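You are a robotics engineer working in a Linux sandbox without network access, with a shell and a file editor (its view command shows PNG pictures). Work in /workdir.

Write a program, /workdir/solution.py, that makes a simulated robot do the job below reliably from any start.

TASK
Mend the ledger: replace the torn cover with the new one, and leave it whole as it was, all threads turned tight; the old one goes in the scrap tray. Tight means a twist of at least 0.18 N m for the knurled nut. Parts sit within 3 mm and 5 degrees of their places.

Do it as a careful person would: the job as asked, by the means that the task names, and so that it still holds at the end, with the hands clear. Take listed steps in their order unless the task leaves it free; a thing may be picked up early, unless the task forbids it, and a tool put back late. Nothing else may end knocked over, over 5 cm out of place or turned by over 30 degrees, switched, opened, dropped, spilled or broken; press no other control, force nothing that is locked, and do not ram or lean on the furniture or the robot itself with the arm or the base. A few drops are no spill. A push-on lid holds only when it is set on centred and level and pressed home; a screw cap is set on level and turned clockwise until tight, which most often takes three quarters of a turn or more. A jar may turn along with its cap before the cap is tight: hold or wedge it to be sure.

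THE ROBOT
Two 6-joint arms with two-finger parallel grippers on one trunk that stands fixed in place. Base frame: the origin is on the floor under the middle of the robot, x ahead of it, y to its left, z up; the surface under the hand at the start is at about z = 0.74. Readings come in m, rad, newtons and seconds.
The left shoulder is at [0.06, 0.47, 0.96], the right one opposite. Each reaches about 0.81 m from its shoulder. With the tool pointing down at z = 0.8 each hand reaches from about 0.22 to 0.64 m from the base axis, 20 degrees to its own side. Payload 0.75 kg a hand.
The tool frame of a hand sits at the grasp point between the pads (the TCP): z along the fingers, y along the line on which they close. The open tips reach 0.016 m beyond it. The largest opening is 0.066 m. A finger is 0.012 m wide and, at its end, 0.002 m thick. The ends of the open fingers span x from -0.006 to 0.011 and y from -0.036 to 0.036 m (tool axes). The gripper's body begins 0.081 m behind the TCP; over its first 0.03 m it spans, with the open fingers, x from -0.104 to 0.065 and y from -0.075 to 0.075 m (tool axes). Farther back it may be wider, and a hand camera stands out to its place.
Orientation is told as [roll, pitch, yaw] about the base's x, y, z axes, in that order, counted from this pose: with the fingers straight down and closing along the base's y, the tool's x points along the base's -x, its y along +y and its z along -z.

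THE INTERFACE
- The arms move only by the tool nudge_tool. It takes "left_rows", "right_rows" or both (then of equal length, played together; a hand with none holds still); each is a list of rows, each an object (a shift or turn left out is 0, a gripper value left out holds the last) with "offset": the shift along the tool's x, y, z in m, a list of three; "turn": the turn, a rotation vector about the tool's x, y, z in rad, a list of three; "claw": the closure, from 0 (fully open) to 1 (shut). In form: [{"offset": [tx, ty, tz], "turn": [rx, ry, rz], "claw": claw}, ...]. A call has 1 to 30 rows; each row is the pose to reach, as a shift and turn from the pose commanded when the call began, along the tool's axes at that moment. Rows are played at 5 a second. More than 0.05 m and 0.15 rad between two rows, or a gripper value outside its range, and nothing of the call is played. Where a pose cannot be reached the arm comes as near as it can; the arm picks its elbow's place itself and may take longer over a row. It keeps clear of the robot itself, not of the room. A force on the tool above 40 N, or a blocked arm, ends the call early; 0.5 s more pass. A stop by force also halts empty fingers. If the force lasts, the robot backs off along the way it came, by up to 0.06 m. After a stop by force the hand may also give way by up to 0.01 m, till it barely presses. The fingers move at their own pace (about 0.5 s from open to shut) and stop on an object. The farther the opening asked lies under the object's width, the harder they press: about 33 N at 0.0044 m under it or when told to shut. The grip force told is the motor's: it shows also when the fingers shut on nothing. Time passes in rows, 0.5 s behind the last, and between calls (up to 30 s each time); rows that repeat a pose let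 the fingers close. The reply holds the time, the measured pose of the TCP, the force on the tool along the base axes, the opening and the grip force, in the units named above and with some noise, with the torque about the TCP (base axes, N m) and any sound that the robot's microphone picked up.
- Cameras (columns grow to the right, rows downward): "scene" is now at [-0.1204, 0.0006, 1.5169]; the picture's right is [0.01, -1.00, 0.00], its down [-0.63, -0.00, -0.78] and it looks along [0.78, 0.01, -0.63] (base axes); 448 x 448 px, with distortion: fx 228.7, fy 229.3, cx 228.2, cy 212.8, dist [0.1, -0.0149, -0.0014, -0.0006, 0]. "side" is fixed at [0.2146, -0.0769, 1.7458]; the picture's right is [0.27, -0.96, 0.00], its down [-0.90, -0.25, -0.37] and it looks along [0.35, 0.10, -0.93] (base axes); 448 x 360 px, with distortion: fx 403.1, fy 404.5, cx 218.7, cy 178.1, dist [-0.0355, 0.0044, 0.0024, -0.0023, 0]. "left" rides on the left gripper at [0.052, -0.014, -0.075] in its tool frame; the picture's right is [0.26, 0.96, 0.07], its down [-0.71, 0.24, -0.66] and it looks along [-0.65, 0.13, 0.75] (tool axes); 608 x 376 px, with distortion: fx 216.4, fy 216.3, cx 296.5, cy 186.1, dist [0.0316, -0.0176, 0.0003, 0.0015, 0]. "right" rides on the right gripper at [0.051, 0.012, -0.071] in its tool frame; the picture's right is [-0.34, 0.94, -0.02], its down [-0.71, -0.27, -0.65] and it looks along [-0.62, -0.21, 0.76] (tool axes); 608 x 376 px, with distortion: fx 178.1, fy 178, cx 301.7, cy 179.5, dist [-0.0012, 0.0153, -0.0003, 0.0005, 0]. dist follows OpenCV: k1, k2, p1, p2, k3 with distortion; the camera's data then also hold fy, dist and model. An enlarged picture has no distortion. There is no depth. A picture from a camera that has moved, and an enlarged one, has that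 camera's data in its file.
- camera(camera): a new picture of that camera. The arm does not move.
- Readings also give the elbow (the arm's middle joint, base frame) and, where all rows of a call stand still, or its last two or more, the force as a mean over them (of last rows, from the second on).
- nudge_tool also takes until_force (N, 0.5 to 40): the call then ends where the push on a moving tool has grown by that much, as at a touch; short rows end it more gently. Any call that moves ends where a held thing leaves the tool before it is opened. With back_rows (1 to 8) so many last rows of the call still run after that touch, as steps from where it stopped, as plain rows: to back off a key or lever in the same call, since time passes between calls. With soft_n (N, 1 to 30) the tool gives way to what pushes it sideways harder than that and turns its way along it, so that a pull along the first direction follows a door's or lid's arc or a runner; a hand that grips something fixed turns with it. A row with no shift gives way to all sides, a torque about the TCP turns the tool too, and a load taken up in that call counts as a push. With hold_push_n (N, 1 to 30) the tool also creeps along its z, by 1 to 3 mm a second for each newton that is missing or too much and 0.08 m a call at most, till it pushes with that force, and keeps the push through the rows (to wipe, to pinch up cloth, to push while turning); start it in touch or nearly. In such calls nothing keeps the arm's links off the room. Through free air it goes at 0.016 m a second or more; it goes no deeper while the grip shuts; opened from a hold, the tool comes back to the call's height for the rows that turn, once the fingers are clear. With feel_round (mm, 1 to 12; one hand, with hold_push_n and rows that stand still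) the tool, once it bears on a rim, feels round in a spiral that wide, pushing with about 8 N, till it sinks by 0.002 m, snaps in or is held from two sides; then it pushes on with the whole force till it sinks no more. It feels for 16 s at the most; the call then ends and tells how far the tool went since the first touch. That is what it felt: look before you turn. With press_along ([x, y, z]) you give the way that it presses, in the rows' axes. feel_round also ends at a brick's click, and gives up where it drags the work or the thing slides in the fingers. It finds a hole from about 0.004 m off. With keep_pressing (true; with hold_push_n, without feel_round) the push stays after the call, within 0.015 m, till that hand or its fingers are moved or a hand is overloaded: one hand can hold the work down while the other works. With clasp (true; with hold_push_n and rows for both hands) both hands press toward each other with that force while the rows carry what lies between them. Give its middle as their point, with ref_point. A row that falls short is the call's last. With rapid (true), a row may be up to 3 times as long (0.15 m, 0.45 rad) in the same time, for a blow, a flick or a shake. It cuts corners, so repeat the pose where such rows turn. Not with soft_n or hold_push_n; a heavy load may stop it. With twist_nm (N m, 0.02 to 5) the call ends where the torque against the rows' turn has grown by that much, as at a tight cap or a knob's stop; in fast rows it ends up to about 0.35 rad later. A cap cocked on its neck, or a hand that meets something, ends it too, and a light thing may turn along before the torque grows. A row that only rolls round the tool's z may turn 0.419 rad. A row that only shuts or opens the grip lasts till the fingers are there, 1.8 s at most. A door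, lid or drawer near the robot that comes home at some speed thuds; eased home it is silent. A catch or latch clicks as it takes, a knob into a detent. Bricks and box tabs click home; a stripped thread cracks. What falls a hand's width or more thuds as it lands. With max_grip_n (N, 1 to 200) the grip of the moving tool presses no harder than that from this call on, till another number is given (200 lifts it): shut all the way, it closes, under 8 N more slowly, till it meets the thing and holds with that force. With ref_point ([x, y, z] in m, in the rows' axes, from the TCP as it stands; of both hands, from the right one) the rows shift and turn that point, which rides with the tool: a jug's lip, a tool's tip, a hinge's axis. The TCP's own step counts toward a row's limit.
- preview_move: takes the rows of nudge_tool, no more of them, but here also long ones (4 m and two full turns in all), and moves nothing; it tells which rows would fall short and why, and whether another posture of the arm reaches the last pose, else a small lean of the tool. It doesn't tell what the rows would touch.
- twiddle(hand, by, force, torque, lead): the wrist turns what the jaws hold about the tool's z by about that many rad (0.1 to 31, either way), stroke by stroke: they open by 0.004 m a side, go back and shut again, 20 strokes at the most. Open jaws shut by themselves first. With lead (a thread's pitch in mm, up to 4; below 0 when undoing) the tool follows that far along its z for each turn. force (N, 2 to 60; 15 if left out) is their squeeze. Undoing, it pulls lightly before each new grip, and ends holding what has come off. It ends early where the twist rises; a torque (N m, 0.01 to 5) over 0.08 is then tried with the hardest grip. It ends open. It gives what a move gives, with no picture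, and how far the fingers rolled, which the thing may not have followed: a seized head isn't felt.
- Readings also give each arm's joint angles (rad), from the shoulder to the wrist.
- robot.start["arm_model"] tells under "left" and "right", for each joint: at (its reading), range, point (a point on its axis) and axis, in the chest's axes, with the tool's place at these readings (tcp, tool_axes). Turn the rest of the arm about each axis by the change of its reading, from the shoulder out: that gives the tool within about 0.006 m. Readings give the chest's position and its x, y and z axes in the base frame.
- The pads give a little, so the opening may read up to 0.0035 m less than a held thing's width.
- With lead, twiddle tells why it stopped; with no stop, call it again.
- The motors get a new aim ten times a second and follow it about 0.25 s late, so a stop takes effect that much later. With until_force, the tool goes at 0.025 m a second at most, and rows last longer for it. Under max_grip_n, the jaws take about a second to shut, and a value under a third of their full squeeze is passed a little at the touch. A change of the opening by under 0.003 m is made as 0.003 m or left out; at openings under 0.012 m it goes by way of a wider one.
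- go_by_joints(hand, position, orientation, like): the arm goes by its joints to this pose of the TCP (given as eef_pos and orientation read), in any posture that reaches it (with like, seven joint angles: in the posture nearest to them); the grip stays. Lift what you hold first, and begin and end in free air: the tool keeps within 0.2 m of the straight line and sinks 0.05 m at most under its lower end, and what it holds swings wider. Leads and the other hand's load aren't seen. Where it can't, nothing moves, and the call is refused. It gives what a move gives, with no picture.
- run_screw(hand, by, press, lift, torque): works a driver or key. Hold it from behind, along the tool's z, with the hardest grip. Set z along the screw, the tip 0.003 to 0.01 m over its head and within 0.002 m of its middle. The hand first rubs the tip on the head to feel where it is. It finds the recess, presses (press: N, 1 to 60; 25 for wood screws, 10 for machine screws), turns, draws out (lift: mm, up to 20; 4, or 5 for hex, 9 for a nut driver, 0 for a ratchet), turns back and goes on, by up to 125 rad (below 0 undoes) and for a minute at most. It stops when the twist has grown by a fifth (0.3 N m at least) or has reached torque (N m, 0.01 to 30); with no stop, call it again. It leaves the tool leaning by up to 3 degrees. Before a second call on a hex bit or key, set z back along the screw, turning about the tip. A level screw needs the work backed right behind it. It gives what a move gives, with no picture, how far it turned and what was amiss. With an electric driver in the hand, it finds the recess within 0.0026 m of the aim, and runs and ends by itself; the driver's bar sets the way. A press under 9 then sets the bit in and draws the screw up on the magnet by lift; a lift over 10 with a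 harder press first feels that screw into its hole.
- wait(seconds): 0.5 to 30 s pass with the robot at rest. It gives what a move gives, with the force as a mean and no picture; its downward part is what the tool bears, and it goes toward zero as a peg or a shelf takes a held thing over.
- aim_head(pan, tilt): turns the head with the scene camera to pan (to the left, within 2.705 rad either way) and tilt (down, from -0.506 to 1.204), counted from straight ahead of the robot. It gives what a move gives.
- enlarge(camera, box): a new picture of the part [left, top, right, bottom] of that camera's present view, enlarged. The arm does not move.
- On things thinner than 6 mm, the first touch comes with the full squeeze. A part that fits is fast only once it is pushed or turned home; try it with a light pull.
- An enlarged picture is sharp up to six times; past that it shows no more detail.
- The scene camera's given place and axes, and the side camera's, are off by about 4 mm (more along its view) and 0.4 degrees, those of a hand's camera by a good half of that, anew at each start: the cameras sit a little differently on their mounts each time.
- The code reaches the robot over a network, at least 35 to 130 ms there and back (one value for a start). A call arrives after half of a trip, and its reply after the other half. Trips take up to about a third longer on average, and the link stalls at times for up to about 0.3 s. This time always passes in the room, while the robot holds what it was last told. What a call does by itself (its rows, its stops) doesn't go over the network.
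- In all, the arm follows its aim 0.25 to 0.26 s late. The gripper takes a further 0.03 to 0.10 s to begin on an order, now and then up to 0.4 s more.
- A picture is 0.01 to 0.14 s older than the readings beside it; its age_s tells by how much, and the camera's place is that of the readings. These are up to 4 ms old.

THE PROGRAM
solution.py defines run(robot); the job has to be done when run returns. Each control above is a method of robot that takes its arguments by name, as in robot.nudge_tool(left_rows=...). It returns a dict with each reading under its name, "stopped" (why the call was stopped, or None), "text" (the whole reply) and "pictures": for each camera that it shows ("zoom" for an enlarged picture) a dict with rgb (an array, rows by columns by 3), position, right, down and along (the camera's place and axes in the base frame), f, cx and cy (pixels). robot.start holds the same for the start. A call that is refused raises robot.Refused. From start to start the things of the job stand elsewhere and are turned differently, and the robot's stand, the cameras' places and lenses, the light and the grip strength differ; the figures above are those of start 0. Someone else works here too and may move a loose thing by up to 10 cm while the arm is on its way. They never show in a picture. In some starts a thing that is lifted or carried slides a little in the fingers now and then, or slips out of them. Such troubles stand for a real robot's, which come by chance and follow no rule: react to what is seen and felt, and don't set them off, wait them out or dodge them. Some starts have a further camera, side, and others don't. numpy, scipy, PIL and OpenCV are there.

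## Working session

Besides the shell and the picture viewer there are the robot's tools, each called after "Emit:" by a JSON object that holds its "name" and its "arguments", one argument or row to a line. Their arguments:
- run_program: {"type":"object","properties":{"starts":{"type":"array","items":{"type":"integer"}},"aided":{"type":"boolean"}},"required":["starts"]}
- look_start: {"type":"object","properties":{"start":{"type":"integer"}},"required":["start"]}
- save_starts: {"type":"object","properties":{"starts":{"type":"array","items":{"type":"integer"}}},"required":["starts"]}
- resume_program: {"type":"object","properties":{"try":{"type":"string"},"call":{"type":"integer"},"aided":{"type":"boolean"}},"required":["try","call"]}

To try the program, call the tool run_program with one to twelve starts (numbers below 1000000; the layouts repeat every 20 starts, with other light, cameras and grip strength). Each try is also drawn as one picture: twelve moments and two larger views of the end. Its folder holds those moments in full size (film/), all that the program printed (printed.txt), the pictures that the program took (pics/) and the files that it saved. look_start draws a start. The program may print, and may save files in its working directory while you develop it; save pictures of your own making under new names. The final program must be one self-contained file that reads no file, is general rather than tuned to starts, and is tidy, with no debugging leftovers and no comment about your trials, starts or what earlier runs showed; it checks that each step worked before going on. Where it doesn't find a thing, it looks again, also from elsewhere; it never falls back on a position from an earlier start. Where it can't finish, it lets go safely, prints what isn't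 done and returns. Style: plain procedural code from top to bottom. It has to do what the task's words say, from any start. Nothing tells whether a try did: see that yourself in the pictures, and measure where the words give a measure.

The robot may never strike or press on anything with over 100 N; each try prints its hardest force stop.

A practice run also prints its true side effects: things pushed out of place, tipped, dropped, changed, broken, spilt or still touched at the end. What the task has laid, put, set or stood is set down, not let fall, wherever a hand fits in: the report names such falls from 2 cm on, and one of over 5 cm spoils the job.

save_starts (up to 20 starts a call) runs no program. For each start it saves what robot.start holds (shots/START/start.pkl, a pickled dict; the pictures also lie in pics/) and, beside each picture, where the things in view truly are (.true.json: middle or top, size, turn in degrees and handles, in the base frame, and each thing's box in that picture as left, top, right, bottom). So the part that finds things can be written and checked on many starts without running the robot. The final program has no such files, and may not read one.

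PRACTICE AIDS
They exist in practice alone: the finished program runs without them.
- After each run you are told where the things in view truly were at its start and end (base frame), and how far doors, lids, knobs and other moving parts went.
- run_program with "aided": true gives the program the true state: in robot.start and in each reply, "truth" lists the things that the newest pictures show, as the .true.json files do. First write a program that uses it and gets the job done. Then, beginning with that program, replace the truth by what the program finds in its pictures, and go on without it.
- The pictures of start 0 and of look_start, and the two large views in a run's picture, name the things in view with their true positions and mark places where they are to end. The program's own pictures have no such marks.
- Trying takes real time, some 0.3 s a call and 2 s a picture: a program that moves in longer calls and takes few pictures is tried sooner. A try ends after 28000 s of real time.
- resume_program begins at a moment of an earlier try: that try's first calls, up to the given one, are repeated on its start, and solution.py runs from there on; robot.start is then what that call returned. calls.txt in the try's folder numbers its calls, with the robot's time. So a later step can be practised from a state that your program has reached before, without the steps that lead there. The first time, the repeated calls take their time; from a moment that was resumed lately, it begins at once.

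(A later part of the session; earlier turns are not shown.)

```bash
cd /workdir/dev && cat src/j_nuts.py src/f_find.py
```

```text
# ---------------------------------------------------------------- the nuts

STROKE = 2.85
LEAD = 0.001
TIGHT = 0.2
FIRM = 0.32
TIP = {"nut0": "tip0", "nut1": "tip1"}
undone = {"nut0": 0, "nut1": 0}


def note_off(name):
    """Count a nut as a loose thing, and its post's tip as part of the ledger."""
    if name in book:
        book[book.index(name)] = TIP[name]
        place[TIP[name]] = place["ledger"] @ on_ledger(name)


def note_on(name):
    book[book.index(TIP[name])] = name
    del place[TIP[name]]


def grip_spot(name):
    return place[name][:3, 3] + NUT_GRIP * UP


def reach_nut(robot, name):
    """Bring the open fingers down round a nut."""
    set_opening(robot, "right", NUT_OPENING)
    move_over(robot, "right", facing("right", grip_spot(name) + 0.035 * UP))
    if name in book:
        look(robot, "right", book, enough=0.4)
    see_brass(robot, name, 0.004)
    pose = facing("right", grip_spot(name))
    glide(robot, "right", at(z=0.02) @ pose, at(z=0.003) @ pose, pace=0.008)
    settle(robot, "right", pose @ at(*-PADS), 0.0008)


def wind_up(robot, name, angle):
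    """Turn the open fingers round a nut to an angle, and centre them on it."""
    if tilt_of(hand_pose("right") @ DOWN) > 0.08:
        reach_nut(robot, name)
    spin(robot, grip_spot(name), angle, width=NUT_OPENING, max_grip_n=200)
    see_brass(robot, name)
    now = hand_pose("right")
    settle(robot, "right", at(*grip_spot(name) - carry(now, PADS)) @ now, 0.0013)


def thread_left(name):
    return place[name][2, 3] - (place["ledger"] @ on_ledger(name))[2, 3]


def advance(name, angle):
    """Reckon with a nut's way along its thread as it is turned on by an angle."""
    left = thread_left(name)
    place[name] = at(z=np.clip(-LEAD * angle / (2 * np.pi), -left, THREAD_START - left)) @ place[name]


def stroke(robot, name, way, anchor, **options):
    """Give a nut most of a turn, on (1) or off (-1), leaning toward the anchor so that the ledger doesn't wander."""
    wind_up(robot, name, -way * STROKE)
    advance(name, 2 * way * STROKE)
    pull = np.clip(0.3 * (anchor - grip_spot(name)), -0.001, 0.001) * (1, 1, 0)
    stopped = spin(robot, grip_spot(name) + pull, way * STROKE, width=0, **options)
    check_grip("right", name)
    return stopped


def is_fast(robot, name):
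    """Try the gripped nut with a light pull, and ease off again if its thread holds it."""
    low = hand_pose("right")
    for _ in range(2):
        creep(robot, "right", at(z=0.008) @ low)
    check_grip("right", name)
    if miss_of("right", low)[2] < -0.0045:
        return False
    creep(robot, "right", low)
    return True


def unscrew(robot, name):
    """Undo a nut and lift it off its post."""
    reach_nut(robot, name)
    anchor = grip_spot(name)
    for _ in range(12):
        stroke(robot, name, -1, anchor)
        undone[name] += 1
        if undone[name] >= 8:
            see_brass(robot, name, 0.002)
            note_grip("right", name)
            if not is_fast(robot, name):
                note_off(name)
                glide(robot, "right", raised(hand_pose("right")), pace=0.008)
                spin(robot, place[name][:3, 3], 0)
                return
            del held["right"]
    raise Trouble(f"the {LABELS[name]} doesn't come off")


def take_nut_off(robot, name):
    """Undo a nut and lay it on the table, out of the way."""
    take_stock(robot)
    if draw_near(robot, name) or name in in_doubt and not recover_nut(robot, name):
        return False
    if name not in book:
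        return True
    unscrew(robot, name)
    lay_aside(robot, "right")
    return False


def set_nut_on(robot, name):
    """Fetch a nut, gauge its height on the spine, set it over the plain tip of its post and start it."""
    post = TIP[name]
    outlook = 0.058 * UP + 0.007 * unit((place[post][:3, 3] - SHOULDER["right"]) * (1, 1, 0))
    reach_nut(robot, name)
    grip(robot, "right", name)
    for _ in range(5):
        move_over(robot, "right", nut_over(place[post][:3, 3] + outlook))
        see_brass(robot, post, 0.004)
        beside = place[post][:3, 3] - 0.4 * on_ledger(post)[0, 3] * place["ledger"][:3, 0]
        glide(robot, "right", nut_over(beside + 0.02 * UP))
        touch_down(robot, "right", nut_over(beside))
        place[name] = at(*place[name][:2, 3], beside[2])
        note_grip("right", name)
        glide(robot, "right", nut_over(beside + 0.02 * UP), nut_over(place[post][:3, 3] + outlook), pace=0.01)
        see_brass(robot, name, 0.002)
        note_grip("right", name)
        see_brass(robot, post)
        seat = nut_over(place[post][:3, 3] + THREAD_START * UP)
        glide(robot, "right", at(z=0.03) @ seat, at(z=0.01) @ seat, pace=0.008)
        settle(robot, "right", at(z=0.008) @ seat)
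        circle_down(robot, seat, 0.0045, 0.0015, 0.003)
        creep(robot, "right", at(z=-0.002) @ hand_pose("right"))
        if miss_of("right", seat)[2] > -0.003:
            follow(robot, "right", roll_path(place[name][:3, 3], 2.0, 0.12), push=-2 * UP)
            if is_fast(robot, name):
                let_go(robot, "right", NUT_OPENING)
                place[name] = place[post] @ at(z=THREAD_START)
                note_on(name)
                return
    raise Trouble(f"the {LABELS[name]} doesn't go on its post")


def twist_after(robot, path):
    follow(robot, "right", path)
    return readings["right_moment"][2]


def tighten(robot, name):
    """One stroke in short steps with the hardest grip; tells whether the twist, less the wrist's drag, got tight."""
    wind_up(robot, name, -STROKE)
    drags = [twist_after(robot, [joints]) for joints in roll_path(grip_spot(name), 0.25 - STROKE, 0.06)]
    set_opening(robot, "right", 0)
    path, twists = roll_path(carry(hand_pose("right"), PADS), STROKE, 0.06), []
    while path:
        count = 3 if len(twists) > 2 and max(twists[-3:]) < 0.1 else 1
        twists.append(twist_after(robot, path[:count]) - np.mean(drags))
        check_grip("right", name)
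        advance(name, 0.06 * count)
        del path[:count]
        if np.clip(np.subtract(twists[-8:], TIGHT), 0, 0.1).sum() > 0.15:
            if np.mean(twists[-2:]) < FIRM:
                follow(robot, "right", path[:2])
            let_go(robot, "right", NUT_OPENING)
            return True
        if twists[-1] < 0.08:
            drags.append(readings["right_moment"][2])
    return False


def put_nut_on(robot, name):
    """Spin a nut most of the way on with a light grip, and tighten it."""
    take_stock(robot)
    if draw_near(robot, name) or name in in_doubt and not recover_nut(robot, name):
        return False
    if name not in book:
        set_nut_on(robot, name)
        reach_nut(robot, name)
        anchor = grip_spot(name)
        for _ in range(4):
            if stroke(robot, name, 1, anchor, twist_nm=0.14, max_grip_n=14):
                break
    reach_nut(robot, name)
    for _ in range(8):
        if tighten(robot, name):
            see_brass(robot, name)
            if thread_left(name) > 0.002:
                raise Trouble(f"the {LABELS[name]} binds before it is down")
            return True
    raise Trouble(f"the {LABELS[name]} doesn't get tight")

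# ---------------------------------------------------------------- finding things

CELL = 0.004
MAP_CORNER = np.array([0.16, -0.72])
MAP_SHAPE = (180, 360)
table = {"height": 0.74, "scene fix": np.eye(4)}
whole_views = {}


def snap(robot, camera, points=None):
    """A new view from a camera; given some points, enlarged around those."""
    if points is None:
        picture = robot.camera(camera=camera)["pictures"][camera]
    else:
        whole = whole_views[camera]
        pose = None if camera == "scene" else camera_pose(camera, {**whole, "read": read_pose(camera)}, flaws[camera])
        spots, frame = pixels(whole, points, pose), np.array(whole["clear"].shape[::-1])
        half = frame * np.clip((0.58 * np.ptp(spots, axis=0) / frame).max() + 0.01, 1 / 12, 1 / 2)
        middle = np.clip((spots.min(0) + spots.max(0)) / 2, half, frame - half)
        box = [int(edge) for edge in np.r_[middle - half, middle + half]]
        picture = robot.enlarge(camera=camera, box=box)["pictures"]["zoom"]
    if camera == "scene":
        view = view_of(picture)
        view["pose"] = table["scene fix"] @ view["pose"]
    else:
        view = hand_view(camera, picture)
    if points is None:
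        whole_views[camera] = view
    return view


def paint(image, ring, value):
    cells = (shadow(ring, table["view"]["pose"][:3, 3], table["height"]) - MAP_CORNER) / CELL
    cv2.fillConvexPoly(image, np.rint(cells[:, ::-1]).astype(np.int32), value)


def survey(robot):
    """Join two scene pictures into a view straight down, and map its colours against the bare table's."""
    whole = snap(robot, "scene")
    eye = whole["pose"][:3, 3]
    cells = (np.stack(np.indices(np.multiply(MAP_SHAPE, 2)), -1) - 0.5) * CELL / 2 + MAP_CORNER
    points = np.dstack([cells, np.full(cells.shape[:2], table["height"])])
    colours = sample(whole["tone"], pixels(whole, points))
    x, y = cells[..., 0] - 0.5, cells[..., 1]
    middle = (abs(x) < 0.14) & (abs(y) < 0.55)
    for side in (y < 0, y >= 0):
        view = snap(robot, "scene", points[middle & side])
        spots = pixels(view, points)
        sharp, inside = sample(view["tone"], spots), side & (sample(view["clear"], spots) > 0.99)
        colours[inside] = sharp[inside] + np.median((colours - sharp)[inside & middle], 0)
    focal = 2 * (eye[2] - table["height"]) / CELL
    cy, cx = 2 * (eye[:2] - MAP_CORNER) / CELL + 0.5
    view = view_of({"rgb": np.exp(colours) - 15, "position": eye, "right": (0, 1, 0), "down": (1, 0, 0),
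                    "along": -UP, "f": focal, "cx": cx, "cy": cy})
    terms = np.dstack([x ** 0, x, y, x * y, y * y])
    shade = np.median(colours[middle], 0)
    for limit in (0.3, 0.2, 0.12):
        bare = middle & (norm(colours - shade) < limit)
        shade = terms @ np.linalg.lstsq(terms[bare], colours[bare], rcond=None)[0]
    colours = cv2.resize(np.float32(colours - shade), MAP_SHAPE[::-1])
    bare = bare_table(colours, middle[::2, ::2])
    top = cv2.fillConvexPoly(np.zeros_like(bare), cv2.convexHull(cv2.findNonZero(bare)), 1)
    table.update(view=view, map=colours, bare=bare, top=cv2.dilate(top, np.ones((3, 3))))


def bare_table(colours, middle):
    """The wide, smooth patches of the table's own colour."""
    soft = cv2.blur(colours, (3, 3))
    light = soft.mean(-1)
    smooth = norm(cv2.morphologyEx(soft, cv2.MORPH_GRADIENT, np.ones((3, 3)))) < 0.2
    plain = np.uint8(smooth & (norm(soft - light[..., None]) < 0.18) & (abs(light + 0.08) < 0.3))
    _, patches, stats, _ = cv2.connectedComponentsWithStats(cv2.erode(plain, np.ones((3, 3))))
    wide = [k for k in np.unique(patches[middle]) if k and stats[k, cv2.CC_STAT_AREA] > 150
            and norm(np.median(soft[patches == k], 0)) < 0.25]
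    return cv2.dilate(np.uint8(np.isin(patches, wide)), np.ones((5, 5)))


def likely_poses(layout, above):
    """Where on the map the edges of a set of things show best, leaving out what the things above hide."""
    view, home = table["view"], np.array([0.5, 0.0])
    shown = np.ones(MAP_SHAPE, np.float32)
    for _, ring, _, _ in outlines({name: place[name] for name in above}, view["pose"][:3, 3]):
        paint(shown, ring, 0)
    shown = cv2.erode(shown, np.ones((3, 3)))
    votes, found = {}, []
    for yaw in np.arange(0, 2 * np.pi, np.pi / 36):
        places = {name: at(*home, table["height"]) @ about(z=yaw) @ pose for name, pose in layout.items()}
        edges = expected_edges(view, layout, places)
        cells = np.rint((home - shadow(edges["point"], view["pose"][:3, 3], table["height"])) / CELL).astype(int)
        score = np.zeros(MAP_SHAPE, np.float32)
        for cell, normal, wanted, weight in zip(cells, edges["normal"], edges["change"], edges["weight"]):
            across = np.rint(1.3 * normal[::-1]).astype(int)
            key = (*across, *wanted)
            if key not in votes:
                change = np.roll(table["map"], -across, (0, 1)) - np.roll(table["map"], across, (0, 1))
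                votes[key] = (cv2.blur(cv2.dilate(likeness(change, wanted), np.ones((3, 3))), (3, 3)) - 0.4) * shown
            score += np.roll(votes[key], cell, (0, 1)) * np.float32(weight ** 0.5)
        middle = corners_of(layout, places)[:8, :2].mean(0)
        score *= np.roll(table["top"], np.rint((home - middle) / CELL).astype(int), (0, 1))
        peaks = np.argwhere((score == cv2.dilate(score, np.ones((11, 11)))) & (score > 0.01 * len(cells)))
        found += [(score[tuple(cell)] / len(cells), *(MAP_CORNER + cell * CELL), yaw) for cell in peaks]
    poses = []
    for _, x, y, yaw in sorted(found, reverse=True)[:200]:
        if all(norm(pose[:2, 3] - (x, y)) + 0.1 * abs(wrap(yaw - yaw_of(pose))) > 0.035 for pose in poses):
            poses.append(at(x, y, table["height"]) @ about(z=yaw))
    return poses[:20]


def hue_error(names, places):
    """How far the map's hues are from those that these things would show."""
    model = np.zeros(MAP_SHAPE + (4,), np.float32)
    for name, ring, colour, _ in outlines(places, table["view"]["pose"][:3, 3]):
        paint(model, ring, [*(colour - tone(GREY)).tolist(), float(name in names)])
    error = (model[..., :3] - table["map"])[model[..., 3] > 0]
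    return norm(error - error.mean(1, keepdims=True)).mean() if len(error) else 1.0


def close_view(robot, name, pose):
    """An enlarged scene picture of a thing, without what the tray's walls hide of it."""
    view = snap(robot, "scene", carry(pose, block(-0.135, 0.135, -0.11, 0.11, 0, 0.05) + SHAPES[name][0][0].mean(0)))
    if name == "torn" and "tray" in place:
        spots = pixels(view, corners_of(["tray"])).astype(np.int32)
        for wall in ([0, 1, 3, 2], [4, 5, 7, 6], [0, 1, 5, 4], [2, 3, 7, 6]):
            cv2.fillConvexPoly(view["clear"], spots[wall], 0)
        view["clear"] = cv2.erode(view["clear"], np.ones((9, 9)))
    return view


def search(robot, layout, above=(), rise=0.004, lean=0.015, stretches=(), topmost=False):
    """Find a rigid set of things anywhere on the surveyed table, and confirm it close up."""
    names, known = list(layout), place.get(next(iter(layout)))
    twin = place.get({"torn": "new", "new": "torn"}.get(names[0]))
    around = {"tray": place["tray"]} if topmost else place

    def refined(view, pose, doubt, yaw=0.0, extent=1.0):
        places = {name: pose @ inv(layout[names[0]]) @ layout[name] for name in names}
        middle = at(*corners_of(names[:1], places)[:8].mean(0)[:2], pose[2, 3]) @ about(z=yaw_of(pose))
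        places = {name: middle @ about(z=yaw) @ inv(middle) @ places[name] for name in names}
        sight = np.eye(4)
        sight[:3, 2] = view["pose"][:3, 3] - middle[:3, 3]
        ways = freedom(middle, (doubt, doubt, 0), (lean, lean, 8 * doubt), stretches) + freedom(sight, (0, 0, rise))
        places, share, count = fit([view], names, np.multiply(ways, extent), {**around, **places})
        found, hue = places[names[0]], hue_error(names, places)
        turned = known is not None and known[:3, 0] @ found[:3, 0] < -0.2
        mistaken = twin is not None and norm(twin[:3, 3] - found[:3, 3]) < 0.03
        wrong = turned or mistaken or count < 8 or hue > 0.5
        strain = 8 * abs(norm(found[:3, :3].T) - 1).max() ** 2
        return {"merit": (share - 0.2 - hue - strain) * np.sqrt(count) - 10 * wrong, "places": places, "view": view,
                "share": share * (not wrong), "pose": found}

    def ranked(tries):
        return sorted(tries, key=lambda entry: -entry["merit"])

    def candidates():
        if known is not None:
            yield at(*known[:2, 3], min(known[2, 3], table["height"] + rise)) @ about(z=yaw_of(known))
        poses = likely_poses(layout, above)
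        tries = [refined(table["view"], pose, 0.008) for pose in poses]
        tries += [refined(table["view"], pose, 0.004) for pose in poses[:6]]
        yield from (entry["pose"] for entry in ranked(tries)[:3])

    best = {"merit": -np.inf, "share": 0}
    for pose in candidates():
        view = close_view(robot, names[0], pose)
        tries = [refined(view, pose, doubt, yaw) for doubt in (0.002, 0.005) for yaw in (0, np.pi)]
        for extent in (1.0, 0.8, 0.6, 0.3):
            tries.append(refined(view, ranked(tries)[0]["pose"], 0.003, extent=extent))
        best = ranked([best] + tries)[0]
        if best["share"] > 0.72:
            break
    if best["share"] < 0.52:
        return None
    accept(best["places"])
    return best["view"]


def on_ledger(name):
    """The pose of a part of the whole ledger in the ledger's frame."""
    scale = size["ledger"][0]
    if name in ("torn", "new"):
        return at(z=scale * BLOCK_TOP)
    if name == "ledger":
        return at()
    return at(scale * POST_X[int(name[-1])], 0, scale * (BLOCK_TOP + SPINE_TOP))
```

```bash
cd /workdir/dev && cat src/a_geometry.py src/b_shapes.py mk.py wrap.py lib.py
```

```text
"""Mend the ledger: swap its torn cover for the new one and screw it shut again.

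Poses are 4 x 4 matrices in the base frame. The frame of a cover and of the
ledger lies under the middle of the spine, with x along the spine, y toward the
free edge of the board and z up.
"""
import cv2
import numpy as np
from scipy.linalg import expm
from scipy.optimize import least_squares
from scipy.spatial.transform import Rotation

UP = np.array([0.0, 0.0, 1.0])


# ---------------------------------------------------------------- geometry

def pose_of(shift=(0, 0, 0), turn=(0, 0, 0)):
    pose = np.eye(4)
    pose[:3, :3] = cv2.Rodrigues(np.array(turn, float))[0]
    pose[:3, 3] = shift
    return pose


def at(x=0.0, y=0.0, z=0.0):
    return pose_of((x, y, z))


def about(x=0.0, y=0.0, z=0.0):
    return pose_of(turn=(x, y, z))


def inv(pose):
    return np.linalg.inv(pose)


def norm(vectors):
    return np.linalg.norm(vectors, axis=-1)


def unit(vectors):
    return vectors / (norm(vectors)[..., None] + 1e-12)


def carry(pose, points):
    return np.asarray(points) @ pose[:3, :3].T + pose[:3, 3]


def turn_of(pose):
    return Rotation.from_matrix(pose[:3, :3]).as_rotvec()


def yaw_of(pose):
    return np.arctan2(pose[1, 0], pose[0, 0])


def tilt_of(pose):
    return np.arccos(np.clip(pose[2, 2], -1, 1))


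def wrap(angle):
    return (angle + np.pi) % (2 * np.pi) - np.pi


def level(pose):
    return at(*pose[:3, 3]) @ about(z=yaw_of(pose))


def between(first, last, share):
    step = inv(first) @ last
    return first @ pose_of(share * step[:3, 3], share * turn_of(step))


DOWN = about(y=np.pi)


# ---------------------------------------------------------------- the things

POST_X = (-0.062, 0.062)
BLOCK_TOP = 0.031
SPINE_TOP = 0.016
NUT_TOP = 0.0145
NUT_MIDDLE = np.array([0.0, 0.0, 0.0062])
THREAD_START = 0.0055
POST_TIP = 0.0095
TRAY_RIM = 0.0375
COVER_MIDDLE = (0.0, 0.064, 0.0)

GREY = (140, 140, 140)
BRASS = (205, 160, 45)
RED = (125, 35, 42)
BROWN = (138, 102, 76)
CREAM = (190, 172, 135)


def block(x0, x1, y0, y1, z0, z1):
    return np.array([(x, y, z) for x in (x0, x1) for y in (y0, y1) for z in (z0, z1)])


def drum(radius, z0, z1):
    angles = np.arange(32) * np.pi / 16
    return np.array([(radius * np.cos(a), radius * np.sin(a), z) for a in angles for z in (z0, z1)])


def cover_shape(board, border, label, spine, patches):
    top = 0.004
    parts = [(block(-0.1125, 0.1125, 0.0, 0.144, 0, top), board, 1),
             (block(-0.102, 0.102, 0.026, 0.134, top, top), border, 0),
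             (block(-0.0931, 0.0932, 0.0351, 0.125, top, top), board, 0.5),
             (block(-0.0598, -0.0392, 0.0426, 0.1175, top, top), label, 1)]
    parts += [(np.array([(x, y, top) for x, y in patch]), label, 0) for patch in patches]
    parts += [(block(-0.1121, 0.1121, -0.016, 0.016, 0, SPINE_TOP), spine, 1),
              (block(-0.1121, 0.1121, 0.016, 0.0165, top, SPINE_TOP), spine, 0)]
    parts += [(drum(0.0036, SPINE_TOP, SPINE_TOP) + (x, 0, 0), (22, 18, 18), 1) for x in POST_X]
    return parts


# A shape is a list of convex parts from the bottom up: corners, colour, weight of its outline.
SHAPES = {
    "tray": [(block(-0.14, 0.14, -0.112, 0.112, 0, TRAY_RIM), (108, 108, 109), 0.1),
             (block(-0.14, 0.14, -0.112, 0.112, TRAY_RIM, TRAY_RIM), GREY, 0.5),
             (block(-0.137, 0.137, -0.109, 0.109, TRAY_RIM, TRAY_RIM), (108, 108, 109), 1)],
    "new": cover_shape(RED, (175, 100, 62), (228, 222, 210), (62, 54, 54), []),
    "torn": cover_shape(BROWN, (148, 120, 80), CREAM, (114, 95, 82),
                        [[(0.1125, 0.144), (0.1125, 0.075), (0.01, 0.144)],
                         [(-0.1125, 0.144), (-0.1125, 0.108), (-0.07, 0.144)]]),
    "ledger": [(block(-0.1125, 0.1125, -0.016, 0.144, 0, 0.004), (95, 35, 45), 0.5),
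               (block(-0.109, 0.109, -0.0157, 0.139, 0.004, BLOCK_TOP), (185, 175, 158), 0.5)],
}
for index in (0, 1):
    for kind, foot in (("tip", 0.0), ("post", -SPINE_TOP)):
        SHAPES[f"{kind}{index}"] = [(np.vstack([drum(0.003, foot, 0.0075), drum(0.00185, 0, POST_TIP)]), BRASS, 0.4)]
    SHAPES[f"nut{index}"] = [(np.vstack([drum(0.0133, 0.0005, 0.0118), drum(0.0113, 0, NUT_TOP)]), BRASS, 0.4)]

# Things hide each other in the order of their heights with this added.
LAYER = {"tray": -0.1, "ledger": 0.018, "torn": 0.008, "nut0": 0.003, "nut1": 0.003}

place = {}
size = {name: np.ones(3) for name in SHAPES}

LABELS = {"tray": "scrap tray", "new": "new cover", "torn": "torn cover", "ledger": "ledger",
          "post0": "first post", "post1": "second post", "tip0": "first post's tip", "tip1": "second post's tip",
          "nut0": "first nut", "nut1": "second nut"}


def corners_of(names, places=place):
    return np.vstack([carry(places[name], corners * size[name]) for name in names for corners, _, _ in SHAPES[name]])

# mk.py [exp.py|-|final] [run start call]
import sys,glob,pickle
src=''.join(open(f).read() for f in sorted(glob.glob('/workdir/dev/src/*.py')))
a=sys.argv[1:] or ['-']
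if a[0]!='final':
    res=None
    if len(a)>1:
        L=pickle.load(open(f'/workdir/runs/{int(a[1]):03d}_start{a[2]}/log.pkl','rb')); res='/workdir/dev/resume.pkl'
        pickle.dump(L[int(a[3])][3],open(res,'wb')); print(L[int(a[3])][0],L[int(a[3])][2].get('t'))
    src+=open('/workdir/dev/wrap.py').read()+f'RESUME={res!r}\nRESUME_N={int(a[3]) if res else 0}\n'
    if a[0]!='-': src+=open('/workdir/dev/'+a[0]).read()
compile(src,'s','exec')
open('/workdir/solution.py','w').write(src.rstrip()+'\n')

# ================= dev wrapper
import pickle as _pk, copy as _cp, traceback as _tb, time as _tm, os as _os, sys as _sys
np.set_printoptions(precision=4,suppress=True,linewidth=200)
LOG=[]; TRUTH={}
def dbg(*a):
    with open('dbg.txt','a') as f: print(len(LOG)-1,f"t{readings.get('t',0):.0f}",*a,file=f)
def _state():
    G=globals()
    return _cp.deepcopy({k:G[k] for k in('place','size','flaws','command','book','held','undone','in_doubt') if k in G}|{'table':{k:v for k,v in table.items() if k in('height','scene fix','home')}})
class _Proxy:
    def __init__(s,r): s._r=r; s.start=r.start; s.Refused=r.Refused
    def __getattr__(s,n):
        def f(**kw):
            LOG[-1][3]=_state()
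            r=getattr(s._r,n)(**kw)
            r['who']='>'.join(f.name for f in _tb.extract_stack() if f.name in _NAMES); LOG.append([n,kw,dict(r),None]); del r['who']
            if r.get('truth'): TRUTH['t']=r['truth']
            if r.get('stopped'): dbg('STOP',r['stopped'].replace('; the commanded pose is now the measured one','.')[11:])
            x={k:v for k,v in r.items() if not k.startswith(('left','right','chest','head','stop')) and k not in('text','pictures','truth','t','stopped')}
            if x and n not in('camera','enlarge'): dbg('EXTRA',x)
            return r
        return f
def _draw(view,names,places):
    im=np.clip(np.exp(view['tone'])-15,0,255).astype(np.uint8).copy()
    e=expected_edges(view,names,places)
    if len(e['point']):
        g,f=match_edges(view,e,3)
        for p,gg,ff in zip(pixels(view,e['point']),g/edge_noise(e),f):
            cv2.circle(im,tuple((p*16).astype(int)),14,(0,255,0) if ff and abs(gg)<2.2 else (0,120,255) if ff else (255,0,255),-1,cv2.LINE_AA,4)
    return im
_fit=fit
def fit(views,names,ways,places,start=0.0):
    r=_fit(views,names,ways,places,start); who=_sys._getframe(1).f_code.co_name
    if who not in('sightings','best_fit') and views[0] is not table.get('view'): _rep(views,names,places,r)
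    return r
_bf=best_fit
def best_fit(view,names,ways,*a):
    r=_bf(view,names,ways,*a); _rep([view],names,place,(*r,99)); return r
def _rep(views,names,places,r):
    if True:
        n=list(names)[0]; d=inv(places[n])@r[0][n]
        dbg('  fit',n+'+'*(len(names)>1),f'{r[1]:.2f} {r[2]:.0f} d',(d[:3,3]*1e3).round(1),np.degrees(turn_of(d)).round(1),'->',(r[0][n][:3,3]*1e3).round(1),round(np.degrees(yaw_of(r[0][n])),1),round(np.degrees(tilt_of(r[0][n])),1))
        _os.makedirs('fits',exist_ok=True); cv2.imwrite(f'fits/{len(LOG)-1:04d}_{n}.jpg',np.hstack([_draw(v,names,r[0]) for v in views])[...,::-1])
    return r
def tnut(c):
    t=min([t for t in TRUTH.get('t',[]) if t['name']=='knurled nut'],key=lambda t:norm(np.array(t['centre'])-c),default={'centre':[0,0,0]}); return np.array(t['centre']),t.get('tilt')
_np=nut_pose
def nut_pose(views,name,middle):
    P,s=_np(views,name,middle); dbg('POSE',name,carry(P,NUT_MIDDLE),round(np.degrees(tilt_of(P))),round(s,2),'true',*tnut(middle)); return P,s
_solve=solve_flaws
def solve_flaws(hand,seen,groups):
    m=_solve(hand,seen,groups); dbg('cal',hand,np.round([s['share'] for s in seen],2),np.round(m,2),'\n    ',(flaws[hand]/FLAW_SPREAD).round(1),size['new'][0].round(4)); return m
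def rshow(h,tag='',goal=None):
    r=readings; H=hand_pose(h)
    dbg(tag,(H[:3,3]*1e3).round(1),'' if goal is None else f'miss {(miss_of(h,goal)[:3]*1e3).round(1)} {np.degrees(miss_of(h,goal)[3:]).round(1)}','q6',r[h+'_joint angles'][6],'F',r[h+'_ft_force'],'M',r[h+'_moment'],'w',r[h+'_gripper_width'],r[h+'_grasp_force'])
def tshow(robot,*names):
    robot.camera(camera='scene')
    dbg('    TRUE',*[f"{t['name'][:4]} {t.get('centre',t.get('top'))} {t['yaw']:.0f} {t.get('tilt')};" for t in TRUTH.get('t',[]) if t['name'] in names])
_NAMES={k for k,v in globals().items() if callable(v) and not k.startswith('_')}-{'run','act','play','follow'}
def _traced(f):
    def g(robot,*a,**k):
        dbg('STEP',f.__name__,*[x for x in a if isinstance(x,(int,str))],*[f'{(x[:2,3]*1e3).round()} {np.degrees(yaw_of(x)):.0f}' for x in a if isinstance(x,np.ndarray) and x.ndim==2],*[x for x in a if isinstance(x,tuple) and len(x)==2])
        return f(robot,*a,**k)
    return g
for _n in ('shift_ledger','slide_new_cover','tighten','turn_nut_up','recover_nut','fetch_torn_cover'):
    if _n in globals(): globals()[_n]=_traced(globals()[_n])
STEPS[:]=[(s[0],_traced(s[1]),*s[2:]) for s in STEPS]
Trouble.__init__=lambda s,m: dbg('TROUBLE',m,'>'.join(f.name for f in _tb.extract_stack() if f.name in _NAMES))
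_run=globals().get('run')
def print(*a,**k):
    if 'file' in k or not str(a[0]).startswith('Setback'): __import__('builtins').print(*a,**k)
def run(robot):
    LOG.extend([['old',{},{},None] for _ in range(RESUME_N)]); LOG.append(['start',{},robot.start,None]); readings.update(robot.start); t0=_tm.time()
    if RESUME:
        st=_pk.load(open(RESUME,'rb'))
        for k,v in st.items():
            g=globals()[k]
            if isinstance(g,list): g[:]=v
            else: g.update(v)
        for c in ('left','right','scene'): snap(_Proxy(robot),c)
    try: (globals().get('experiment') or _run)(_Proxy(robot))
    except Exception as e: dbg('EXC',repr(e),[(f.name,f.line[:60]) for f in _tb.extract_tb(e.__traceback__)[-4:]]); print(repr(e))
    dbg('END real',round(_tm.time()-t0),'cpu',round(_tm.process_time()))
    for e in LOG:
        for p in (e[2].get('pictures') or {}).values(): p['rgb']=cv2.imencode('.png',p['rgb'])[1]
    _pk.dump(LOG,open('log.pkl','wb'))
import glob,pickle,time,sys
src=''.join(open(f).read() for f in sorted(glob.glob('/workdir/dev/src/*.py')))
open('/workdir/dev/sol.py','w').write(src)
sys.dont_write_bytecode=True
import sol
from sol import *
from off import load,pics,mont,Image
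np.set_printoptions(precision=4,suppress=True,linewidth=200)
def true_places(T,sizes=True):
    g=lambda n:[t for t in T if t['name']==n]
    out={}
    s=(g('torn cover')+g('new cover'))[0]['size'][1]/0.225
    if sizes:
        for n in size: size[n]=np.ones(3)*s
    for n,k in(('torn cover','torn'),('new cover','new')):
        for t in g(n): out[k]=at(*t['centre'])@about(z=np.radians(t['yaw']+90))@at(0,-0.064*s,-0.008*s)
    for t in g('back board'): out['ledger']=at(*t['centre'])@about(z=np.radians(t['yaw']+90))@at(0,-0.064*s,-t['size'][2]/2)
    for i,t in enumerate(sorted(g('knurled nut'),key=lambda t:t['centre'][0])): out[f'nut{i}']=at(*t['centre'])@at(z=-0.0075*s)
    for t in g('scrap tray'):
        if 'top' in t:
            out['tray']=at(*t['top'])@at(z=-0.004)@about(z=np.radians(t['yaw']+90))
            if sizes: size['tray']=np.array([t['size'][1]/0.274,t['size'][0]/0.218,1])
    return out
def draw(view,names,places=None,sc=2,span=3):
    places=place if places is None else places
    im=np.clip(np.exp(view['tone'])-15,0,255); im[view['clear']<.5]+=(0,0,50); im=cv2.resize(np.clip(im,0,255).astype(np.uint8),None,fx=sc,fy=sc,interpolation=cv2.INTER_CUBIC)
    e=expected_edges(view,names,places)
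    if len(e['point']):
        g,f=match_edges(view,e,span)
        for p,gg,ff in zip(pixels(view,e['point']),g,f):
            cv2.circle(im,tuple((((p+.5)*sc-.5)*16).astype(int)),18,(0,255,0) if ff and abs(gg)<1 else (0,120,255) if ff else (255,0,255),-1,cv2.LINE_AA,4)
    return im
def hv(L,i,hand):
    for e in L[:i]:
        readings.update({k:v for k,v in e[2].items() if k.startswith(('left_','right_'))})
    return hand_view(hand,list(L[i][2]['pictures'].values())[0])
def rgb(view):
    im=np.clip(np.exp(view['tone'])-15,0,255); im[view['clear']<.5]+=(0,0,60); return im
def restore(L,i):
    for e in L[:i+1]:
        readings.update({k:v for k,v in e[2].items() if k.startswith(('left_','right_'))})
    st=L[i][3] or L[i-1][3]
    for k,v in st.items():
        g=getattr(sol,k)
        if isinstance(g,list): g[:]=v
        else:
            if k!='table': g.clear()
            g.update(v)
def wire(view,names,places=None,sc=1):
    places=place if places is None else places
    im=cv2.resize(np.clip(rgb(view),0,255).astype(np.uint8),None,fx=sc,fy=sc,interpolation=cv2.INTER_CUBIC)
    for n,ring,_,_ in outlines({n:places[n] for n in names},view['pose'][:3,3]):
        cv2.polylines(im,[(((pixels(view,ring)+.5)*sc-.5)*16).astype(np.int32)],True,(0,255,255),1,cv2.LINE_AA,4)
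    return im
class Replay:
    def __init__(s,L,i): s.L=L; s.i=i
    def __getattr__(s,n):
        def f(**k):
            s.i+=1; assert s.L[s.i-1][0]==n; return s.L[s.i-1][2]
        return f
def room_of(L,which=-1):
    i=[i for i,e in enumerate(L) if e[0]=='camera' and e[2].get('who','').endswith('make_room>take_stock>overview>survey>snap')][which]
    restore(L,i-1); survey(Replay(L,i))
    while 'make_room>take_stock' in L[i+1][2].get('who',''): i+=1
    restore(L,i); map_room()
def room_pic(marks=()):
    im=np.clip(np.exp(table['map'])*140,0,255).astype(np.uint8)
    for key,lim,col in(('top',.5,(255,255,0)),('room',.06,(0,255,0)),('headroom',.1,(0,0,255)),('headroom',.002,(255,0,255))):
        cv2.drawContours(im,cv2.findContours(np.uint8(table[key]>lim),cv2.RETR_LIST,1)[0],-1,col,1)
    for m in marks: cv2.circle(im,tuple(((m[:2]-MAP_CORNER)/CELL).astype(int)[::-1]),3,(255,0,0),-1)
    return im[::-1,::-1]
```

```bash
cd /workdir; ls; d=$(ls -d */058_start324 058_start324 2>/dev/null); echo $d; ls $d; cat $d/printed.txt | head -40; sed -n '655,740p' $d/calls.txt | cut -c1-220
```

```text
dev
lay.py
mont.py
pics
runs
shots
solution.py
start0
runs/058_start324
calls.txt
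film
film.png
pics
printed.txt
solution.py
Setback: the right hand was stopped: stopped in row 22 (right hand): the held thing left the tool; the commanded pose is now the measured one
Setback: the right hand was stopped: stopped in row 9 (right hand): the held thing left the tool; the commanded pose is now the measured one
Setback: the second nut isn't where it should be
Setback: the right hand was stopped: stopped (right hand): the force on the tool passed its limit at 42 N (the readings are from after the stop); the commanded pose is now the measured one
Setback: the right hand was stopped: stopped (right hand): the force on the tool passed its limit at 40 N (the readings are from after the stop); the commanded pose is now the measured one
Setback: the right hand was stopped: stopped (right hand): the force on the tool passed its limit at 40 N (the readings are from after the stop); the commanded pose is now the measured one
Setback: the right hand was stopped: stopped (right hand): the force on the tool passed its limit at 40 N (the readings are from after the stop); the commanded pose is now the measured one
Setback: the right hand was stopped: stopped (right hand): the force on the tool passed its limit at 40 N (the readings are from after the stop); the commanded pose is now the measured one
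Setback: the right hand was stopped: stopped (right hand): the force on the tool passed its limit at 40 N (the readings are from after the stop); the commanded pose is now the measured one
Setback: the right hand was stopped: stopped (right hand): the force on the tool passed its limit at 40 N (the readings are from after the stop); the commanded pose is now the measured one
Setback: the right hand was stopped: stopped (right hand): the force on the tool passed its limit at 40 N (the readings are from after the stop); the commanded pose is now the measured one
Setback: the right hand was stopped: stopped (right hand): the force on the tool passed its limit at 40 N (the readings are from after the stop); the commanded pose is now the measured one
Setback: the right hand was stopped: stopped (right hand): the force on the tool passed its limit at 40 N (the readings are from after the stop); the commanded pose is now the measured one
Setback: the right hand was stopped: stopped (right hand): the force on the tool passed its limit at 40 N (the readings are from after the stop); the commanded pose is now the measured one
Setback: the right hand was stopped: stopped (right hand): the force on the tool passed its limit at 40 N (the readings are from after the stop); the commanded pose is now the measured one
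Setback: the right hand was stopped: stopped (right hand): the force on the tool passed its limit at 40 N (the readings are from after the stop); the commanded pose is now the measured one
Setback: the right hand was stopped: stopped (right hand): the force on the tool passed its limit at 40 N (the readings are from after the stop); the commanded pose is now the measured one
Setback: the right hand was stopped: stopped (right hand): the force on the tool passed its limit at 40 N (the readings are from after the stop); the commanded pose is now the measured one
Not done: screwing the second nut tight, retightening the first nut, retightening the second nut, putting the ledger back in its place
655 937.3 s nudge_tool
656 938.8 s nudge_tool
657 940.2 s nudge_tool
658 941.6 s nudge_tool
659 942.7 s nudge_tool
660 943.7 s nudge_tool
661 944.7 s nudge_tool
662 945.8 s nudge_tool
663 947.0 s nudge_tool
664 948.6 s nudge_tool
665 949.7 s wait
666 949.8 s enlarge
667 950.7 s go_by_joints
668 952.5 s nudge_tool
669 954.5 s go_by_joints
670 955.6 s aim_head
671 955.8 s camera
672 955.9 s enlarge
673 956.1 s enlarge
674 956.3 s enlarge
675 957.0 s enlarge
676 958.9 s nudge_tool
677 961.0 s go_by_joints
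678 962.8 s nudge_tool
679 964.0 s wait
680 964.0 s enlarge
681 965.5 s nudge_tool
682 966.9 s nudge_tool
683 968.8 s nudge_tool
684 969.6 s go_by_joints
685 971.1 s nudge_tool
686 973.3 s go_by_joints
687 974.4 s aim_head
688 974.5 s camera
689 974.7 s enlarge
690 974.8 s enlarge
691 975.0 s enlarge
692 975.7 s enlarge
693 977.9 s nudge_tool
694 980.4 s go_by_joints
695 981.8 s nudge_tool
696 983.5 s nudge_tool
697 984.3 s go_by_joints
698 986.5 s go_by_joints
699 987.6 s aim_head
700 987.7 s camera
701 987.9 s enlarge
702 988.0 s enlarge
703 988.2 s enlarge
704 988.9 s enlarge
705 991.1 s nudge_tool
706 993.6 s go_by_joints
707 995.0 s nudge_tool
708 996.6 s nudge_tool
709 997.5 s go_by_joints
710 999.8 s go_by_joints
711 1000.9 s aim_head
712 1001.0 s camera
713 1001.2 s enlarge
714 1001.3 s enlarge
715 1001.5 s enlarge
716 1002.2 s enlarge
717 1004.6 s nudge_tool
718 1007.0 s go_by_joints
719 1008.4 s nudge_tool
720 1010.0 s nudge_tool
721 1011.7 s nudge_tool
722 1012.5 s go_by_joints
723 1014.6 s go_by_joints
724 1015.7 s aim_head
725 1015.8 s camera
726 1016.1 s enlarge
727 1016.2 s enlarge
728 1016.4 s enlarge
729 1017.1 s enlarge
730 1019.4 s nudge_tool
731 1021.8 s go_by_joints
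732 1023.2 s nudge_tool
733 1024.8 s nudge_tool
734 1025.7 s go_by_joints
735 1027.9 s go_by_joints
736 1029.0 s aim_head
737 1029.3 s camera
738 1029.4 s enlarge
739 1029.6 s enlarge
740 1029.8 s enlarge
```

```bash
cd /workdir; ls runs/058_start324/pics | tail -30; ls runs/058_start324/film; ls shots | head -50; ls shots/4 shots/4/pics; cat dev/src/g_calibrate.py
```

```text
885_scene.json
885_scene.png
886_zoom.json
886_zoom.png
887_zoom.json
887_zoom.png
888_zoom.json
888_zoom.png
889_zoom.json
889_zoom.png
897_scene.json
897_scene.png
898_zoom.json
898_zoom.png
899_zoom.json
899_zoom.png
900_zoom.json
900_zoom.png
901_zoom.json
901_zoom.png
909_scene.json
909_scene.png
910_zoom.json
910_zoom.png
911_zoom.json
911_zoom.png
912_zoom.json
912_zoom.png
913_zoom.json
913_zoom.png
00_0s.png
01_63s.png
02_131s.png
03_300s.png
04_456s.png
05_577s.png
06_755s.png
07_975s.png
08_1042s.png
09_1095s.png
10_1135s.png
11_1177s.png
0
1
10
100
1000
1003
103
11
12
123456
13
14
15
16
17
18
19
2
20
21
22
23
24
25
3
4
40
43
5
5000
50003
6
7
8
9
999999
shots/4:
pics
start.pkl

shots/4/pics:
000_left.json
000_left.png
000_left.true.json
000_right.json
000_right.png
000_right.true.json
000_scene.json
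000_scene.png
000_scene.true.json
000_side.json
000_side.png
000_side.true.json

# ---------------------------------------------------------------- getting ready

book = ["ledger", "torn", "nut0", "nut1"]

# Hand poses round a thing: outward, sideways, up, and then the turns about these axes.
VANTAGES = [(-0.02, 0, 0.15, 0, 0.2, 0), (0.02, 0, 0.08, 0, 0, 1.3), (0, -0.08, 0.09, -0.35, 0, 0.4),
            (-0.04, 0, 0.07, 0, -0.3, 0), (0, 0.08, 0.09, 0.35, 0, -0.4), (0.02, 0, 0.07, 0, 0, -1.3),
            (0.02, 0, 0.11, 0, 0, -2.6), (-0.02, 0, 0.09, 0, 0.35, 0), (-0.1, 0, 0.17, 0, 0.1, 0),
            (-0.02, 0.08, 0.11, -0.3, 0.15, -0.4), (-0.02, -0.08, 0.11, 0.3, 0.15, 0.4)]


def reach_of(hand, points):
    """How far points lie from a shoulder, seen from above."""
    return norm((points - carry(pose_of(flaws[hand][:3], flaws[hand][3:6]), SHOULDER[hand]))[..., :2])


def overreach(hand, pose):
    """How far the wrist would lie beyond the arm's easy reach."""
    return norm(wrist_from_shoulder(hand, inv(pose_of(flaws[hand][:3], flaws[hand][3:6])) @ pose)) - 0.585


def within_reach(hand, pose):
    inward = -unit(wrist_from_shoulder(hand, pose) * (1, 1, 0))
    return pose_of(1.1 * max(overreach(hand, pose), 0) * inward) @ pose


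def steady_view(robot, hand):
    act(robot.wait, seconds=0.5)
    return {**snap(robot, hand), "close": True}


def calibrate(robot, hand, spot, groups):
    """Look at the things from many sides to learn how the arm's readings are off."""
    names = list(dict.fromkeys(name for members, _ in groups for name in members))
    middle = within_reach(hand, facing(hand, spot)) @ DOWN @ at(x=-0.03)
    views = []
    for x, y, z, roll, pitch, yaw in VANTAGES:
        travel(robot, hand, within_reach(hand, middle @ at(x, y, z) @ about(roll, pitch) @ about(z=yaw) @ DOWN))
        views.append(steady_view(robot, hand))
    flaws[hand] = np.zeros(len(FLAW_SPREAD))
    for shift, turn in ((0.008, 0.045), (0.002, 0.008)):
        for view in views:
            view["pose"] = camera_pose(hand, view, flaws[hand])
        seen = [sight for sight in (sightings(view, names, shift, turn) for view in views) if sight]
        if len(seen) < 7:
            return False
        misses = solve_flaws(hand, seen, groups)
    return sum(miss < 0.7 for miss in misses) >= 8


def find(robot, layout, above=(), **doubts):
    """Search the table for things, and again with the head turned if they don't show."""
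    for pan in (None, -0.3, 0.3, 0.0):
        if pan is not None:
            act(robot.aim_head, pan=pan, tilt=0.9)
            survey(robot)
        view = search(robot, layout, above, **doubts)
        if view:
            return view
    raise Trouble(f"can't find the {LABELS[next(iter(layout))]}")


def overview(robot):
    """Take the empty hands out of the scene camera's way and survey the table."""
    for hand in SHOULDER:
        if hand not in held:
            park(robot, hand)
    act(robot.aim_head, pan=0, tilt=0.9)
    survey(robot)


def ready_right(robot):
    """Find the ledger and the new cover, their size and the table's height, and calibrate the right arm."""
    place.clear()
    size.update({name: np.ones(3) for name in size})
    overview(robot)
    view = find(robot, {name: on_ledger(name) for name in book}, rise=0, stretches=[(0.04, 0.04, 0.04)])
    size["new"] = size["ledger"]
    find(robot, {"new": at()}, book, lean=0)
    both, before = book + ["new"], place["ledger"]
    groups = [(book, freedom(place["ledger"], (0.002, 0.002, 0.002), (0.01, 0.01, 0.005))),
              (["new"], freedom(place["new"], (0.003, 0.003, 0.003), (0, 0, 0.005))),
              (both, freedom(place["ledger"], stretches=[(0.012, 0.012, 0.012)]))]
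    if not calibrate(robot, "right", carry(before, (0, 0, 0.06)), groups):
        raise Trouble("the right hand's pictures don't agree with each other")
    size.update(dict.fromkeys(["post0", "post1", "tip0", "tip1"], size["ledger"]))
    table["height"] = place["new"][2, 3]
    table["home"] = on_table(place["ledger"])
    seen, _, _ = fit([view], book, freedom(place["ledger"], (0.005, 0.003, 0.007)), place)
    table["scene fix"] = place["ledger"] @ inv(seen["ledger"]) @ table["scene fix"]
    return True


def ready_left(robot):
    """Find the scrap tray and calibrate the left arm over it."""
    overview(robot)
    stretches = [(0.04, 0, 0), (0, 0.04, 0)]
    find(robot, {"tray": at()}, book + ["new"], rise=0, lean=0, stretches=stretches)
    groups = [(["tray"], freedom(place["tray"], (0.003, 0.003, 0.001), (0, 0, 0.01), np.divide(stretches, 4))),
              (book, freedom(place["ledger"], (0, 0, 0.0001)))]
    if not calibrate(robot, "left", carry(place["tray"], (0, 0, 0.07)) - (0, 0.05, 0), groups):
        raise Trouble("the left hand's pictures don't agree with each other")
    return True


def find_ledger(robot):
    find(robot, {name: on_ledger(name) for name in book}, rise=0.001, lean=0.01)
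    place.update({name: on_table(place["ledger"]) @ on_ledger(name) for name in book})


def find_tray(robot):
    known = size["tray"]
    find(robot, {"tray": at()}, book, rise=0, lean=0, stretches=[(0.01, 0, 0), (0, 0.01, 0)])
    size["tray"] = known


def find_cover(robot, name):
    """Find a loose cover, whatever it lies on; tells whether it lies flat on the table or on the tray's floor."""
    view = find(robot, {name: at(z=0.02)}, rise=0.02, lean=0.08, topmost=True)
    middle = carry(place[name], COVER_MIDDLE)
    highest = table["height"] + (0.035 if gap_to("ledger", place["ledger"], middle) > 0.02 else 0.008)
    if tilt_of(place[name]) > 0.06 or middle[2] > highest:
        return False
    place[name] = at(*shadow(middle, view["pose"][:3, 3], table["height"]) - middle[:2]) @ on_table(place[name])
    return True


def brass_spots():
    """The nut-sized spots on the map that are yellower than what is round them, and by how much."""
    yellow = cv2.blur(table["map"] @ np.float32([0, 1.2, -1]), (5, 5))
    around = [np.roll(yellow, step, (0, 1)) for step in np.rint(drum(8, 0, 0)[::4, :2]).astype(int)]
    excess = yellow - np.maximum(np.sort(around, 0)[-3], 0)
    peaks = np.argwhere((excess == cv2.dilate(excess, np.ones((7, 7)))) & (excess > 0.25) & (table["top"] > 0))
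    return [(np.r_[MAP_CORNER + CELL * cell, table["height"]], excess[tuple(cell)]) for cell in peaks]


def find_nut(name):
    """Find a loose nut on the table or on what lies there, most likely near where it was last."""
    eye = table["view"]["pose"][:3, 3]
    other = carry(place["nut1" if name == "nut0" else "nut0"], NUT_MIDDLE)
    heights = table["height"] + np.linspace(0.06, 0, 61)
    found = []
    for point, excess in brass_spots():
        line = np.array([(*shadow(point, eye, height + NUT_TOP / 2), height) for height in heights])
        spot = line[np.argmax(height_under(line, ["ledger", "torn", "new"]) >= heights)]
        if norm(shadow(point, eye, other[2]) - other[:2]) > 0.018:
            found.append((np.log(excess) - 3 * norm(spot - place[name][:3, 3]), at(*spot)))
    if not found:
        raise Trouble(f"can't find the {LABELS[name]}")
    place[name] = max(found, key=lambda entry: entry[0])[1]
```

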